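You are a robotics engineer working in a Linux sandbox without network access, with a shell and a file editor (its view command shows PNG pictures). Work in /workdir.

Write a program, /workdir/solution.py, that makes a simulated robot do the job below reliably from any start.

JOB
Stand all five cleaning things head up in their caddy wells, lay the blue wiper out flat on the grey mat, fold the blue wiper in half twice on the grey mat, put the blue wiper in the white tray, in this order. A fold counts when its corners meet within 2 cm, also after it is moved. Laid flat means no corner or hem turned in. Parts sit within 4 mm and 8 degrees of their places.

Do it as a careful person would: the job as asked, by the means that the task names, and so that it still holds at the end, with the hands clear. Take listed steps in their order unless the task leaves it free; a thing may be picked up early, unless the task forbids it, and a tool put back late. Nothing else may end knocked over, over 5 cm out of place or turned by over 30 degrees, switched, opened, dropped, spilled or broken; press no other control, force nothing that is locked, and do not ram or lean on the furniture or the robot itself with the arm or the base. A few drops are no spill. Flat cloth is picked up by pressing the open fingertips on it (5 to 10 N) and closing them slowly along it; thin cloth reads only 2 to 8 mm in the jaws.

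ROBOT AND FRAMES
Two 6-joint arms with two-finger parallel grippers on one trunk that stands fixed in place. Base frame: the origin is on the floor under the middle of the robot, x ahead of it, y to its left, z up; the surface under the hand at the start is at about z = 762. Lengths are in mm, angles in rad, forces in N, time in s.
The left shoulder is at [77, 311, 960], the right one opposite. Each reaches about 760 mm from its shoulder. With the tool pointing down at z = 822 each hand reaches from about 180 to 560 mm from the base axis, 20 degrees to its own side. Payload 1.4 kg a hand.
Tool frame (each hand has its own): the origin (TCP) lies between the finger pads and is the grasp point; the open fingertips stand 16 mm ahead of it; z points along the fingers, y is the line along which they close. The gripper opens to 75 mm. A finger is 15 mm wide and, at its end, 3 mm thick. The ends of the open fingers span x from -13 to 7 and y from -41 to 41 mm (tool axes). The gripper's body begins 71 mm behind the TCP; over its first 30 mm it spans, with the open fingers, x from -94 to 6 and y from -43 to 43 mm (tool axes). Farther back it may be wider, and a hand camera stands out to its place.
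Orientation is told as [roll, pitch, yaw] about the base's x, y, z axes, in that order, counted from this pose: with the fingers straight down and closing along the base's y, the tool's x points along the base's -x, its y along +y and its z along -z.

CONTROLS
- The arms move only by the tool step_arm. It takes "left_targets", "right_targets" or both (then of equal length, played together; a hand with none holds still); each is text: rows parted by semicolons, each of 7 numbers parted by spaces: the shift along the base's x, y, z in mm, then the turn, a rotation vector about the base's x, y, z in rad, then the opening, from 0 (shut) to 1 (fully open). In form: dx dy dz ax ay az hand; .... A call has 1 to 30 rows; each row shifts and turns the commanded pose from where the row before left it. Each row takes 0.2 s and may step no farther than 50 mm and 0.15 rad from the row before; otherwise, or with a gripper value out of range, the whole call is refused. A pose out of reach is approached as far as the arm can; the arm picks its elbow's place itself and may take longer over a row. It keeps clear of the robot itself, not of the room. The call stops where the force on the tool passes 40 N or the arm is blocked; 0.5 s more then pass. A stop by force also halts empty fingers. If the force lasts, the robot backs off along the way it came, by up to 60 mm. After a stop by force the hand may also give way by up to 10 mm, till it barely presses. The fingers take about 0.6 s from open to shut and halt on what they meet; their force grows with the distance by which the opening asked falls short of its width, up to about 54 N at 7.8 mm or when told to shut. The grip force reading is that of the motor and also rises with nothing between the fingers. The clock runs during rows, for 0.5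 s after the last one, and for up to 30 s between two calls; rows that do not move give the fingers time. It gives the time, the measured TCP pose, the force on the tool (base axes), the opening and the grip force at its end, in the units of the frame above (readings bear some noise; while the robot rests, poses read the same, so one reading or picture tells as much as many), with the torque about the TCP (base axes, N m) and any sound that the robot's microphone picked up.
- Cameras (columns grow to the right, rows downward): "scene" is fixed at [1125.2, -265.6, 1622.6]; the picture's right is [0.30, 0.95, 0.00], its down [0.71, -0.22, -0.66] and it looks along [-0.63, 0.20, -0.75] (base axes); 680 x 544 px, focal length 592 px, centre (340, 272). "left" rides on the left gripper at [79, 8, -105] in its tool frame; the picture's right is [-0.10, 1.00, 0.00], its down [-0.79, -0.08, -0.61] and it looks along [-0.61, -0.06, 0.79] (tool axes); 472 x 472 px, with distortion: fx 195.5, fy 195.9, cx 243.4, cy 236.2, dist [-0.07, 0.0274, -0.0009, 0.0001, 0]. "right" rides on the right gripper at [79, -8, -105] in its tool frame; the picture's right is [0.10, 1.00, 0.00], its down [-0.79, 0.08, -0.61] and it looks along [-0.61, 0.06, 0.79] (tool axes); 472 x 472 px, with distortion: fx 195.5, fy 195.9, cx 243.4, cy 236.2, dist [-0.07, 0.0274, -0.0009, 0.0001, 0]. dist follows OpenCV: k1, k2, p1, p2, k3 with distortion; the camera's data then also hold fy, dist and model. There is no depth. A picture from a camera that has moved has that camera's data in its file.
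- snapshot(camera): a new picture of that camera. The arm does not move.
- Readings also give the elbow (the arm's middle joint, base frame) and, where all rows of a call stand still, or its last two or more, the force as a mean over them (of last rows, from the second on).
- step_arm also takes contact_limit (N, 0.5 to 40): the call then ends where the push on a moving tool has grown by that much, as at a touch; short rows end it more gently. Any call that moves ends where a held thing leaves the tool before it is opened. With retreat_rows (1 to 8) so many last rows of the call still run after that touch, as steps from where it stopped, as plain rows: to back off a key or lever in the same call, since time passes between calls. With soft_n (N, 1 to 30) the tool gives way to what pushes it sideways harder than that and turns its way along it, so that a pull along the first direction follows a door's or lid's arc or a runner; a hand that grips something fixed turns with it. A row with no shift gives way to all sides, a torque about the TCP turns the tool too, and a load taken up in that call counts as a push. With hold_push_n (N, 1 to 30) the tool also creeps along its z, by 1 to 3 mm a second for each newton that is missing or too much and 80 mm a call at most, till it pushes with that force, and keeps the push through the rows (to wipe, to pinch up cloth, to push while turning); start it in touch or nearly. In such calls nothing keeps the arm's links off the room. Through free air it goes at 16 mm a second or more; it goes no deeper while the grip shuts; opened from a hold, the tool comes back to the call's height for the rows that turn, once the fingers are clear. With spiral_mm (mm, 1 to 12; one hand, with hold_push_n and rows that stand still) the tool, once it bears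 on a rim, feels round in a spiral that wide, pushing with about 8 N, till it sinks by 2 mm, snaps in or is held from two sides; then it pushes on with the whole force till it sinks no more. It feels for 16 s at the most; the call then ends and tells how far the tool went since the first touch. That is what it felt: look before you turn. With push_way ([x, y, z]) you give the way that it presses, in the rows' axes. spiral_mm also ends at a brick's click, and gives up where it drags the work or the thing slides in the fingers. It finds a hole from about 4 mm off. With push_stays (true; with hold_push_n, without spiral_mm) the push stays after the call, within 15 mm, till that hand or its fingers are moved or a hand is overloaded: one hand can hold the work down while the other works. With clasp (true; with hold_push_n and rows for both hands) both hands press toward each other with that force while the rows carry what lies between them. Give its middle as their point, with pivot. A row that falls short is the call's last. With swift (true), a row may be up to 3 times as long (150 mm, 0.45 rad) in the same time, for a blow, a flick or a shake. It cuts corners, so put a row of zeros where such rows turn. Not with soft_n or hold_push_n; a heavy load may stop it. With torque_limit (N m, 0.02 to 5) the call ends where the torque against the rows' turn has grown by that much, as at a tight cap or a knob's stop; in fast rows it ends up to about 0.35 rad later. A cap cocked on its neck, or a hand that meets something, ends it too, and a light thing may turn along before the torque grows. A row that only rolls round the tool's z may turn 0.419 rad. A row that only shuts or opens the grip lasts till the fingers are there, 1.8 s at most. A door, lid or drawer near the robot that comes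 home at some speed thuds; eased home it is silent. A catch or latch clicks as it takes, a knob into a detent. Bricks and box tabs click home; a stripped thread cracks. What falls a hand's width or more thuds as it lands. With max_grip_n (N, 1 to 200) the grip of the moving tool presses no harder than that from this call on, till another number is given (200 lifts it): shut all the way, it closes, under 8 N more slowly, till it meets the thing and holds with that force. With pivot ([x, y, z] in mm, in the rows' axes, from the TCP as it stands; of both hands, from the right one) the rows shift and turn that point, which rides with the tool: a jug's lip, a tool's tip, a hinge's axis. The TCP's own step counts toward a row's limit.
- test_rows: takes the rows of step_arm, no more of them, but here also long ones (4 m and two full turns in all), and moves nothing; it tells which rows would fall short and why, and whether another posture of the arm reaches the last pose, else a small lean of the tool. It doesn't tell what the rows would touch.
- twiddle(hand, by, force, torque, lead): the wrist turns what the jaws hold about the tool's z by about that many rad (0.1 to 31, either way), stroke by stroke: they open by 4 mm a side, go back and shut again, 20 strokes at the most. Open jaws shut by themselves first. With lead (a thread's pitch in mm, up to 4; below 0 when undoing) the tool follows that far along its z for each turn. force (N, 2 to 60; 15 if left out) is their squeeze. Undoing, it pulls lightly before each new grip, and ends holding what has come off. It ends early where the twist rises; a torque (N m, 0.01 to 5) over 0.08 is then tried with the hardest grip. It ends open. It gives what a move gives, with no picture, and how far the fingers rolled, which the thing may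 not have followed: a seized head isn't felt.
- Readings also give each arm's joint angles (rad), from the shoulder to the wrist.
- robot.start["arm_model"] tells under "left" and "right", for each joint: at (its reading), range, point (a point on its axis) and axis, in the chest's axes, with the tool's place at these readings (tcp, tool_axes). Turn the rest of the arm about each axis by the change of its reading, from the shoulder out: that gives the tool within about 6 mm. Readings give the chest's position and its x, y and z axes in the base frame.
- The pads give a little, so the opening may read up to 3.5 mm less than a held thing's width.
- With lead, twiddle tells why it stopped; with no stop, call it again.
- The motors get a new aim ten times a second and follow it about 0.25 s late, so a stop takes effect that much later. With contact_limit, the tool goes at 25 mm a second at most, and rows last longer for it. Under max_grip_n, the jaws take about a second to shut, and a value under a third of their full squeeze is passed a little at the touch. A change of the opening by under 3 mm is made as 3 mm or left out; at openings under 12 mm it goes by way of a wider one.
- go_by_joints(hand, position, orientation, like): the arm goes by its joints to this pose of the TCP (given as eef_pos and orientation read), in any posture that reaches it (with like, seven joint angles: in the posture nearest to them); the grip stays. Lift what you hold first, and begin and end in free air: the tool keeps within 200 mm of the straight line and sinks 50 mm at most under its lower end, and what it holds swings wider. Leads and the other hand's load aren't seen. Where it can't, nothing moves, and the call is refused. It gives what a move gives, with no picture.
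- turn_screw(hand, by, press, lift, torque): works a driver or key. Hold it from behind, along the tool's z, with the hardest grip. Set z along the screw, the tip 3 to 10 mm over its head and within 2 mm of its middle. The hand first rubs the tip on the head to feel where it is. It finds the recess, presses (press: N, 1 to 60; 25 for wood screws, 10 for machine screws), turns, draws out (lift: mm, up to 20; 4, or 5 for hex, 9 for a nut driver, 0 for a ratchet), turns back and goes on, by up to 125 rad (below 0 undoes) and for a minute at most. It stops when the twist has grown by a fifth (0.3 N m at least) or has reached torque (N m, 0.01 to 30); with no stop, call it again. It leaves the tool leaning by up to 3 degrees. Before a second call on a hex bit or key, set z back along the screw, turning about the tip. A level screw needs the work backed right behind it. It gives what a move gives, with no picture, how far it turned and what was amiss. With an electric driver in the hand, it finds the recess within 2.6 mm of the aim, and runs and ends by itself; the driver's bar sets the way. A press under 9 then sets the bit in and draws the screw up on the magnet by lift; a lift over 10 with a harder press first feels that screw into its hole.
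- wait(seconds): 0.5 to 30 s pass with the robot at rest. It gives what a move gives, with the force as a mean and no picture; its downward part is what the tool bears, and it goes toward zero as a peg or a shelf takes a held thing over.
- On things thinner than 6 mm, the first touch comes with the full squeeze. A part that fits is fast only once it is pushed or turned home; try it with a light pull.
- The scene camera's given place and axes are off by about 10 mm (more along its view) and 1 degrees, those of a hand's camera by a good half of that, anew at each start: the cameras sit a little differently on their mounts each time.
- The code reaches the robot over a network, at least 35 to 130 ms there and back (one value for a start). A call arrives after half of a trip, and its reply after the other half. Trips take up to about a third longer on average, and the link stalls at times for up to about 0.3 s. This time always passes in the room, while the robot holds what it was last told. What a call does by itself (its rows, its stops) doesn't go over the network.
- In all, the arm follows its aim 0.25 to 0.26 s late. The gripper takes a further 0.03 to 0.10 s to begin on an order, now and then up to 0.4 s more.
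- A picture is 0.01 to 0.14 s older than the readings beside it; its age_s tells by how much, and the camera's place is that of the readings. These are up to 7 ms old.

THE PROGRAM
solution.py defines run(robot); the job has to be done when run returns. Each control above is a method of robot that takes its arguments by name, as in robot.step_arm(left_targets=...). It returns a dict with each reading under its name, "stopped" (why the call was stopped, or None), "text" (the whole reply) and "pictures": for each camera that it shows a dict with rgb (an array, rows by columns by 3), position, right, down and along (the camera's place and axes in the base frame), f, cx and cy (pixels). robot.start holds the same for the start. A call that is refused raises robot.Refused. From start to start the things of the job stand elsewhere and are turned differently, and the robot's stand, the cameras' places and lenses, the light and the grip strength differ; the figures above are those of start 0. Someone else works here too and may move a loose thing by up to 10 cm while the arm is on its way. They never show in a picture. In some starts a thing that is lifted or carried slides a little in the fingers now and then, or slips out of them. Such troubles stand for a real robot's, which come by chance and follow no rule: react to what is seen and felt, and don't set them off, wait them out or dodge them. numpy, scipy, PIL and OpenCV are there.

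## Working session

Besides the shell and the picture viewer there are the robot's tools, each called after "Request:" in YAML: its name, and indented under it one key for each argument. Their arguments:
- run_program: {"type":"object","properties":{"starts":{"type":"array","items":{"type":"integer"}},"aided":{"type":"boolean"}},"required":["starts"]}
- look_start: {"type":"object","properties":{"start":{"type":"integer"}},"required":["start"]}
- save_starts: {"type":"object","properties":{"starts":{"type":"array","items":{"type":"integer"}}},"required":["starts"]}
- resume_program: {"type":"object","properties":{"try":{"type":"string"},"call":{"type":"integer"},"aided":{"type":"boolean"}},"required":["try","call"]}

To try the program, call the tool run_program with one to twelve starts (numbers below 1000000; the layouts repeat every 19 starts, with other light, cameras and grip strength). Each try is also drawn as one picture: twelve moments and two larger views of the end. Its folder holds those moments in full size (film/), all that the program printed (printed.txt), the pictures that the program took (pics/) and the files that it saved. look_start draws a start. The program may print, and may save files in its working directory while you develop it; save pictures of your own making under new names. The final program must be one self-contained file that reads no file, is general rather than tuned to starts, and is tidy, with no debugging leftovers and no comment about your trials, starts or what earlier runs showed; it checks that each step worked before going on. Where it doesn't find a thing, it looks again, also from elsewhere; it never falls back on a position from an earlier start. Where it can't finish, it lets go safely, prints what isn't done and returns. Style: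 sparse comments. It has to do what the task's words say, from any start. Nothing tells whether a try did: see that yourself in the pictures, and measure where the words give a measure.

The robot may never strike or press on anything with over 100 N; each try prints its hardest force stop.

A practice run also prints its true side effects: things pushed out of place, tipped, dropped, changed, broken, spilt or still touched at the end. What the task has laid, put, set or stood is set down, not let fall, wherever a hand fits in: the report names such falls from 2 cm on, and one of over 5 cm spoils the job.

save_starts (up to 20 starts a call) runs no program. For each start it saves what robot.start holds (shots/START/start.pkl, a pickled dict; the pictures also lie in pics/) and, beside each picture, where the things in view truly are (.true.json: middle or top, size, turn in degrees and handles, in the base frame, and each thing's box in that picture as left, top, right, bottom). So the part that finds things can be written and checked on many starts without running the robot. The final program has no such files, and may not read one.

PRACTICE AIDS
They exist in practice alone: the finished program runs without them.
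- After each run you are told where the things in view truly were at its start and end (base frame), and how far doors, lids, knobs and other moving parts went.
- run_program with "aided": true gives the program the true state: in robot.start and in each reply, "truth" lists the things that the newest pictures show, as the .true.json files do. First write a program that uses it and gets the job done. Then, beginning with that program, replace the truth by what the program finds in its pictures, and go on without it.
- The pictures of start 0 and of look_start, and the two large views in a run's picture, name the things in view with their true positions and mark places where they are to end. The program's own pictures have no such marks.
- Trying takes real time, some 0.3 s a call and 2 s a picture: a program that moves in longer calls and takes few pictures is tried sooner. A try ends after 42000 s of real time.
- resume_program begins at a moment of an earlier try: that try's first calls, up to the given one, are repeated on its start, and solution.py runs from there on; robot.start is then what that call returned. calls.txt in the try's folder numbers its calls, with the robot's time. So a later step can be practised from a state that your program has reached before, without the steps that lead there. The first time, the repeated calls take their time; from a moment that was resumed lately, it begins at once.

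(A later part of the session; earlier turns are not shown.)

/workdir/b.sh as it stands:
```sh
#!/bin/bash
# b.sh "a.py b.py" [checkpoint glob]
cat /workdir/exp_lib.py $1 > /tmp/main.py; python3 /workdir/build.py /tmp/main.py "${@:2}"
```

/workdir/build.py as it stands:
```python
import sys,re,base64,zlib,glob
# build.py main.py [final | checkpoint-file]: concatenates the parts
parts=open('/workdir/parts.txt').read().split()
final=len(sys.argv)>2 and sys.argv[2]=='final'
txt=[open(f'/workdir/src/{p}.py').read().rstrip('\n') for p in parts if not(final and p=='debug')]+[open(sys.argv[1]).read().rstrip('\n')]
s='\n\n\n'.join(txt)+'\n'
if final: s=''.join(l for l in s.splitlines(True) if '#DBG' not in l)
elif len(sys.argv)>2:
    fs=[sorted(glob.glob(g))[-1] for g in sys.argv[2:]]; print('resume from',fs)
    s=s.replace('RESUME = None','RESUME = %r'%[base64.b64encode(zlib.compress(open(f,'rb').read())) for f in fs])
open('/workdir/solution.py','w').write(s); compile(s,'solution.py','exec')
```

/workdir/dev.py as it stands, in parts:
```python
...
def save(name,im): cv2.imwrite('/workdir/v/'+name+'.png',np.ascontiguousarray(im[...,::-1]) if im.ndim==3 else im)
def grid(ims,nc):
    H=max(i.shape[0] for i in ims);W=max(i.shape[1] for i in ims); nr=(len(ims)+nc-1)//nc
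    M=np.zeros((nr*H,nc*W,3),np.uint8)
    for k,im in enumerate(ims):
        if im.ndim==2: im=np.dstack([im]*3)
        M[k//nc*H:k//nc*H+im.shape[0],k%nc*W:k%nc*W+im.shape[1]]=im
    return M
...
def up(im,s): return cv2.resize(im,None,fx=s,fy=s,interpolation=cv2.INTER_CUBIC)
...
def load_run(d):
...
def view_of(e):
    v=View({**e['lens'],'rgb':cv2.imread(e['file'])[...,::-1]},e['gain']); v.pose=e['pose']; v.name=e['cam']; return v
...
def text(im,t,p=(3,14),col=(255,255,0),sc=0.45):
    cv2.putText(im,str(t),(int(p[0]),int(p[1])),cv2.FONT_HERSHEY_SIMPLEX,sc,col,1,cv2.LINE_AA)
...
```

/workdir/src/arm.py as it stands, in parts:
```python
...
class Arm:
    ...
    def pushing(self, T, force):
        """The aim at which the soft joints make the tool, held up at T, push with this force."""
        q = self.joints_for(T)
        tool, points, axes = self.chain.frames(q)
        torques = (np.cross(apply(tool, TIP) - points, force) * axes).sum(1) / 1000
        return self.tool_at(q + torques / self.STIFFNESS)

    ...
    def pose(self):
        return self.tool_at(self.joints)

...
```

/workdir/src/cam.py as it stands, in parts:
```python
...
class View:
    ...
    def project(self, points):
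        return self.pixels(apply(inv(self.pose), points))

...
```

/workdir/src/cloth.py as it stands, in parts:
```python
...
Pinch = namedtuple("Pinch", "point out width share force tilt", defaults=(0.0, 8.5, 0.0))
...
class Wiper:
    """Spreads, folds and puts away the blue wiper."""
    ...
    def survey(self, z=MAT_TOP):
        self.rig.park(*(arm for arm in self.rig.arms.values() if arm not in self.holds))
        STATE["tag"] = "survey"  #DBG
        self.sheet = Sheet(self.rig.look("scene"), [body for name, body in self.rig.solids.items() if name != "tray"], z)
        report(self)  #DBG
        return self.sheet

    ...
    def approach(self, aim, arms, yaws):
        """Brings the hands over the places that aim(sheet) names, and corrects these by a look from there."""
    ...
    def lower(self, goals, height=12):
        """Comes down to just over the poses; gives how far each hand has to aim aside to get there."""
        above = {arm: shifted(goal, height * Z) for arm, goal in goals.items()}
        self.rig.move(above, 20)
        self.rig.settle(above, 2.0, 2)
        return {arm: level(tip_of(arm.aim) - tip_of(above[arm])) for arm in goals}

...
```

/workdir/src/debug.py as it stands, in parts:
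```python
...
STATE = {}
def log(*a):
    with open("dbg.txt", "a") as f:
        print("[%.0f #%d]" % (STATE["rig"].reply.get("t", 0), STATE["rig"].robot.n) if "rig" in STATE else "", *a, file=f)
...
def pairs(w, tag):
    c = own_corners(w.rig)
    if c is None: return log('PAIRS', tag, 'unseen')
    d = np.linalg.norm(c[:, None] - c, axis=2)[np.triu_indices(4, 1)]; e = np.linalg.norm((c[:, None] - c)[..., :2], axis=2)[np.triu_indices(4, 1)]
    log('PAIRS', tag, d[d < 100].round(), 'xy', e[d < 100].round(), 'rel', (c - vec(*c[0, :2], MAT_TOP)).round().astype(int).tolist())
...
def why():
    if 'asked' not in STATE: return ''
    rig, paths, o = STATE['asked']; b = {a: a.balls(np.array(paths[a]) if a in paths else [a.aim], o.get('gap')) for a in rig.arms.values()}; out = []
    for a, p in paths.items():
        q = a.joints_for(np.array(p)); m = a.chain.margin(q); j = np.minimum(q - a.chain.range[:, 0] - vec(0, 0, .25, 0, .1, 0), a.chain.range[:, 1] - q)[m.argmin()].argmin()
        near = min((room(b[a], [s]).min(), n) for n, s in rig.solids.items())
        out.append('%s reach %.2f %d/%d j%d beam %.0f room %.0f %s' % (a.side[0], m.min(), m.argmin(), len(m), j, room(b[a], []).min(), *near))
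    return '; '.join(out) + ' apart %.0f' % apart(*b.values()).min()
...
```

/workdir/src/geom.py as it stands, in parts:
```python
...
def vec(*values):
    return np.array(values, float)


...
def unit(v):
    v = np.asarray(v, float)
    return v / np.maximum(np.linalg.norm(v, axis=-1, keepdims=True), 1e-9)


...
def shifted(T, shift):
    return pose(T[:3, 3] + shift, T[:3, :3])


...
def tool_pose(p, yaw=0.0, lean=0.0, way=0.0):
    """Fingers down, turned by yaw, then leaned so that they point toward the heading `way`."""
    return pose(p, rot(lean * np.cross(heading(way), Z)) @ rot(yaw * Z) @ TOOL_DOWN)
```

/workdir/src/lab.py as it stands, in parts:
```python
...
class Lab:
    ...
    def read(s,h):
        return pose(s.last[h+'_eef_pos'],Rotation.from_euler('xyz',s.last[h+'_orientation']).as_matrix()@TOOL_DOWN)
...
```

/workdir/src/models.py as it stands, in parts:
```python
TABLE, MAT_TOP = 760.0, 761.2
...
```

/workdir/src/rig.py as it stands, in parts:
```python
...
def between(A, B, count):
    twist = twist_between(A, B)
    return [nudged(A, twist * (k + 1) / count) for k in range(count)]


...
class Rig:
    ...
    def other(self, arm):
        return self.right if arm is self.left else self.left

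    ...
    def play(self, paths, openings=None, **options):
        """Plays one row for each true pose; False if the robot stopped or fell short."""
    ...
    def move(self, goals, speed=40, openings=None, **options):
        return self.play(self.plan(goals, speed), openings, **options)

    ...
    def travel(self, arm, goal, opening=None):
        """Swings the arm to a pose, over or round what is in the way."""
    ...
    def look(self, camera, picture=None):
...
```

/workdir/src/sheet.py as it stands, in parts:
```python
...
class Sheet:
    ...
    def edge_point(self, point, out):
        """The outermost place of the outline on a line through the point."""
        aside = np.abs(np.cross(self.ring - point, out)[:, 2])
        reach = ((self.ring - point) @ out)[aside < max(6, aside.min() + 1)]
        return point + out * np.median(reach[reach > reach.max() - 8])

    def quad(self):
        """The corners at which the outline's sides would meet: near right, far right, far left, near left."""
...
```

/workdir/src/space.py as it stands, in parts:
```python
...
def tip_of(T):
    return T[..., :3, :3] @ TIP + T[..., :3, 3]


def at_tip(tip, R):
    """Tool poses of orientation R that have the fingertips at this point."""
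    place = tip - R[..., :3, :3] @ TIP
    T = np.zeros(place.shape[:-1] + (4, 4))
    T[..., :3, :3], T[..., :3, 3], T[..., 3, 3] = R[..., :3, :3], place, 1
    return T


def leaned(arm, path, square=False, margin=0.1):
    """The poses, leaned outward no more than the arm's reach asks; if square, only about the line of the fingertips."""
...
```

View /workdir/v/a.png

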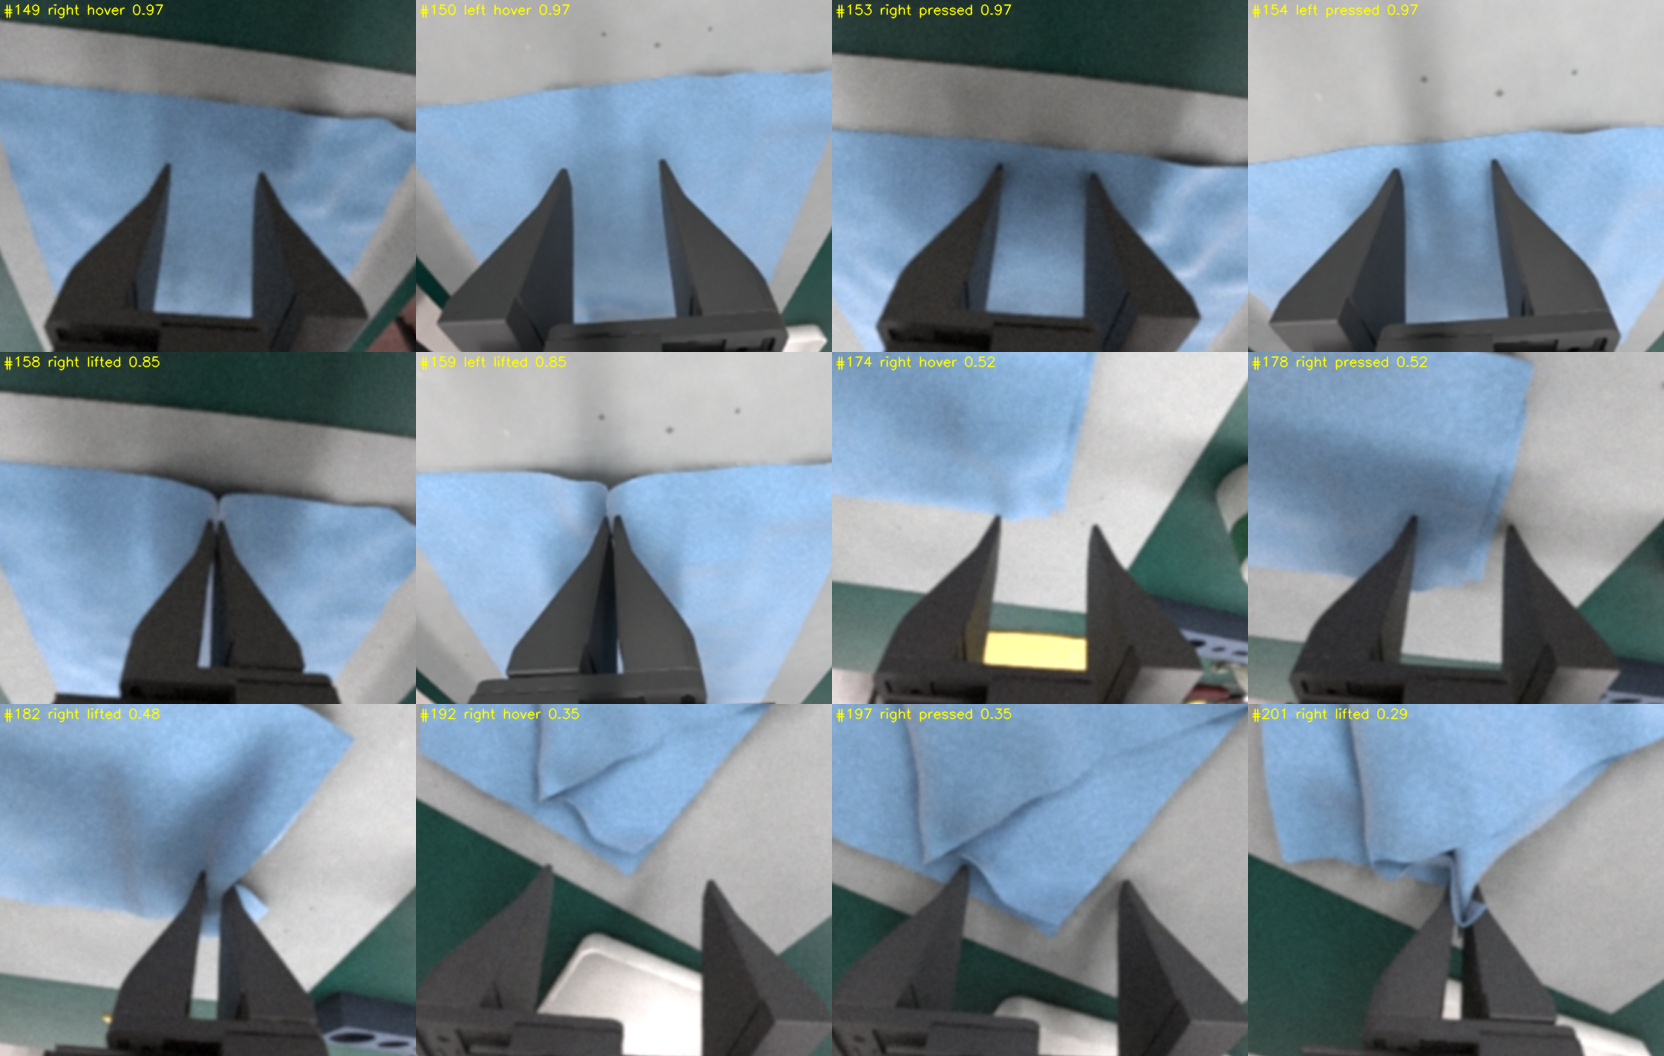

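```bash
cd /workdir && grep -h "GAP" runs/02[5-9]*/dbg.txt | cut -c1-150; cat > exp_s.py <<'E'
def trial(w, arm, edge_of, width, outside, tilt, force, share=1, watch=None):
    rig = w.rig
    def scoop(sheet):
        edge, out = edge_of(sheet)
        return {arm: Pinch(edge + (outside - width / 2) * out, out, width, share, force, tilt)}
    pinches, poses = w.approach(scoop, [arm], None); p = pinches[arm]; P = poses[arm]
    if watch:
        o = rig.other(arm)
        for T in watch(p):
            try: rig.travel(o, T, 1.0); break
            except Trouble as t: log('watch', t, why())
    lag = w.lower({arm: P[1]})[arm]
    push = [shifted(arm.pushing(T, -force * Z), lag) for T in [P[1], *between(P[1], P[2], 8)]]
    def see(tag):
        STATE['tag'] = 'sc %s %.1f' % (tag, arm.gap); rig.look(arm.side)
        if watch: rig.look(rig.other(arm).side)
        log(tag, 'gap', arm.gap, arm.squeeze, arm.tip - p.point, arm.force, 'tilt %.3f' % (arm.pose[2, 1] * np.sign(arm.pose[:3, 1] @ p.out)))
    rig.move({arm: [shifted(P[1], lag), push[0]]}, 8); see('down')
    op = np.linspace(width / 75, 0, 9)
    for k in (1, 3, 5, 7):
        rig.play({arm: push[k:k + 2]}, {arm: op[k:k + 2]}); see('k%d' % k)
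    rig.move({arm: shifted(P[2], 25 * Z)}, 12); see('up')
    rig.move({arm: [shifted(P[2], 45 * Z - 20 * p.out), shifted(P[2], 80 * Z - 55 * p.out)]}, 15); see('high'); rig.look('scene'); pairs(w, 'high')
def main(rig):
    w = Wiper(rig); w.survey(MAT_TOP + 2)
    def left_end(sheet):
        c = sheet.quad(); out = unit(c[2:].sum(0) - c[:2].sum(0))
        return sheet.edge_point(c[3] + 0.57 * (c[2] - c[3]), out), out
    L = rig.left
    trial(w, rig.right, left_end, 44, 7, 0.04, 10, watch=lambda p: [leaned(L, at_tip(p.point + vec(dx, dy, 30), tool_pose((0, 0, 0), -1.2, 0.5, -1.2)[:3, :3]))[0] for dx, dy in ((-20, 95), (-20, 120), (-30, 150))])
E
cat > sc.py <<'E'
exec(open('dev.py').read())
D=load_run('runs/'+sys.argv[1]); ims={}; s=float(sys.argv[2]) if len(sys.argv)>2 else 3; h=int(sys.argv[3]) if len(sys.argv)>3 else 42; act=sys.argv[4] if len(sys.argv)>4 else 'right'
for e in D['log']:
    if not (e['tag'] or '').startswith('sc') or e['cam']=='scene': continue
    v=view_of(e); c=np.clip(v.project(tip_of(e['tools'][act])).astype(int),h,471-h); im=up(np.clip(v.image[c[1]-h:c[1]+h,c[0]-h:c[0]+h]*1.15,0,255).astype(np.uint8),s)
    text(im,e['tag'][3:]); ims.setdefault(e['cam'],[]).append(im)
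save('a',grid(sum(ims.values(),[]),7))
E
./b.sh exp_s.py 'runs/045_start6/cp_0172*'
```

```text
[346 #229] lift right [455.6 -63.1 785.6] [-2.  -1.3 -1.3] GAP 1.9 36.6
[340 #229] lift left [413.8  79.9 787.8] [-3.3  1.1 -0.3] GAP 1.9 39.5
[345 #231] lift left [414.2  88.3 783.2] [ 0.5 -0.6 -1.5] GAP 2.2 9.5
[342 #232] lift left [424.5  61.6 780.3] [ 0.2 -0.4 -1.4] GAP 3.0 11.4
[365 #253] lift right [ 404.9 -100.9  786.3] [-0.2  0.1 -1.2] GAP 3.0 11.0
[390 #274] lift right [443.3 -99.4 785.7] [ 0.3 -0.2 -0.7] GAP 3.0 54.3
[341 #232] lift left [418.   67.1 781. ] [-1.  -0.3 -0.1] GAP 2.2 54.1
resume from ['runs/045_start6/cp_0172_half.pkl']
```

Request:
resume_program:
  try: "045_start6"
  call: 172
  aided: true

```text
start 6: the program ran to its end; ended at 295 s after 30 calls; force stops 0; side effects: esd wiper is still touched; picture: runs/046_start6/film.png
truly, at the start (base frame, mm): cleaning caddy middle [584.0, 328.0, 778.0], turned 80.0 degrees; alcohol dispenser middle [381.0, 247.0, 806.0], turned -101.0 degrees; swab tube middle [445.0, 327.0, 803.0], turned 67.0 degrees; flux pen middle [197.0, 372.0, 768.0], turned -179.0 degrees; board brush middle [283.0, 325.0, 776.0], turned -1.0 degrees; cleaning gel bottle middle [290.0, 440.0, 804.0], turned 176.0 degrees; blue wiper middle [300.0, -296.0, 782.0], its own corners [[245.0, -243.0, 761.0], [271.0, -364.0, 768.0], [300.0, -360.0, 782.0], [360.0, -226.0, 760.0]], 27% lying open; grey mat top [405.0, 0.0, 762.0], turned -90.0 degrees; wiper tray top [564.0, -329.0, 764.0], turned -85.0 degrees; white plastic bag middle [631.0, 610.0, 788.0]
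truly, at the end (base frame, mm): cleaning caddy middle [584.0, 328.0, 778.0], turned 80.0 degrees; alcohol dispenser middle [373.0, 241.0, 806.0], turned -107.0 degrees; swab tube middle [445.0, 327.0, 803.0], turned 67.0 degrees; flux pen middle [197.0, 372.0, 768.0], turned -179.0 degrees; board brush middle [283.0, 325.0, 776.0], turned -1.0 degrees; cleaning gel bottle middle [290.0, 440.0, 804.0], turned 176.0 degrees; blue wiper middle [372.0, -20.0, 773.0], its own corners [[420.0, 142.0, 763.0], [421.0, 60.0, 826.0], [444.0, -160.0, 768.0], [413.0, -126.0, 763.0]], 46% lying open; grey mat top [405.0, 0.0, 762.0], turned -90.0 degrees; wiper tray top [564.0, -329.0, 764.0], turned -85.0 degrees; white tray middle [564.0, -329.0, 772.0], turned -85.0 degrees
```

```bash
cd /workdir; grep -v "refined\|register" runs/046*/dbg.txt | cut -c1-220; rm -f v/a.png; python3 sc.py $(basename $(ls -d runs/046*))
```

```text
[271 #173] SURVEY open 0.52 area 0.52 misfit [148.   6.   5.   5.  12.  10.] quad [294. 146. 298. 158.] D [ 14. 302. 268. 292. 258.  47.] z [2. 2. 7. 2.] top 776.0
[280 #176] stopped None ['row 13 (row 13: the arm would meet the other arm; short by 7.0 mm and 0.035 rad)']
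[280 #176] watch the left arm was stopped on its way l reach 0.36 0/14 j3 beam 105 room -12 alcohol dispenser apart -27
[285 #181] stopped None ['row 6 (row 6: the arm would meet the other arm; short by 6.0 mm and 0.017 rad)']
[285 #183] down gap 43.5 0.1 [1.5 1.7 3. ] [-0.3  0.   5.4] tilt -0.033
[286 #184] stopped None ['row 1 (row 1: the arm would meet the other arm; short by 49.0 mm and 0.105 rad)']
[286 #186] k1 gap 38.6 1.2 [1.9 1.6 3. ] [-0.3  0.1  5.4] tilt -0.033
[288 #187] stopped None ['row 1 (row 1: the arm would meet the other arm; short by 25.0 mm and 0.052 rad)']
[288 #189] k3 gap 27.8 0.4 [ 1.7 -0.1  2.9] [-0.3  0.6  6.2] tilt -0.043
[289 #190] stopped None ['row 1 (row 1: the arm would meet the other arm; short by 25.0 mm and 0.052 rad)']
[289 #192] k5 gap 14.8 0.6 [ 1.2 -1.7  3. ] [-1.1  0.3  5.8] tilt -0.049
[291 #193] stopped stopped in row 2 (right hand): the held thing left the tool; the commanded pose is now the measured one ['row 1 (row 1: the arm would meet the other arm; short by 26.0 mm and 0.052 rad)']
[291 #195] k7 gap 4.6 2.1 [ 3.5 -3.2  5.1] [-2.8 -3.7  0.3] tilt -0.051
[293 #198] up gap 4.9 0.5 [ -1.5 -20.2  22. ] [ 1.   1.5 -0.2] tilt -0.042
[295 #201] high gap 4.9 0.3 [  0.9 -73.9  76.1] [2.7 3.9 0. ] tilt -0.040
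[295 #202] PAIRS high [46.] xy [46.] rel [[0, 0, 2], [1, -82, 65], [23, -302, 7], [-8, -268, 2]]
```

View /workdir/v/a.png

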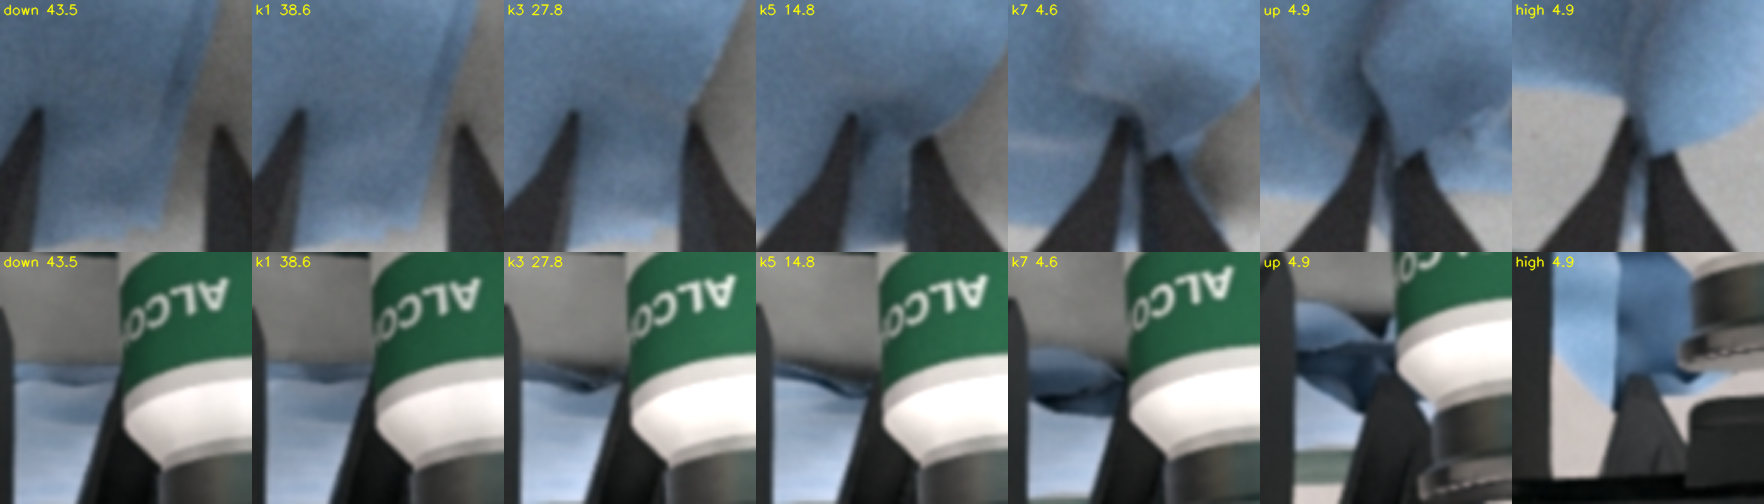

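```bash
cd /workdir && ls && wc -l src/*.py
```

```text
an1.py
an2.py
an3.py
an4.py
an5.py
b.sh
build.py
cal.pkl
close.pkl
dev.py
exp_a.py
exp_i.py
exp_lib.py
exp_s.py
fake.py
lg.sh
mont.py
old
parts.txt
pics
runs
sc.py
sh.py
shots
show.py
solution.py
src
start0
sv.py
v
  143 src/arm.py
  115 src/cam.py
  459 src/cloth.py
   83 src/debug.py
   78 src/geom.py
   86 src/kin.py
   32 src/lab.py
   37 src/models.py
  259 src/rig.py
  167 src/shape.py
   95 src/sheet.py
   51 src/space.py
 1605 total
```

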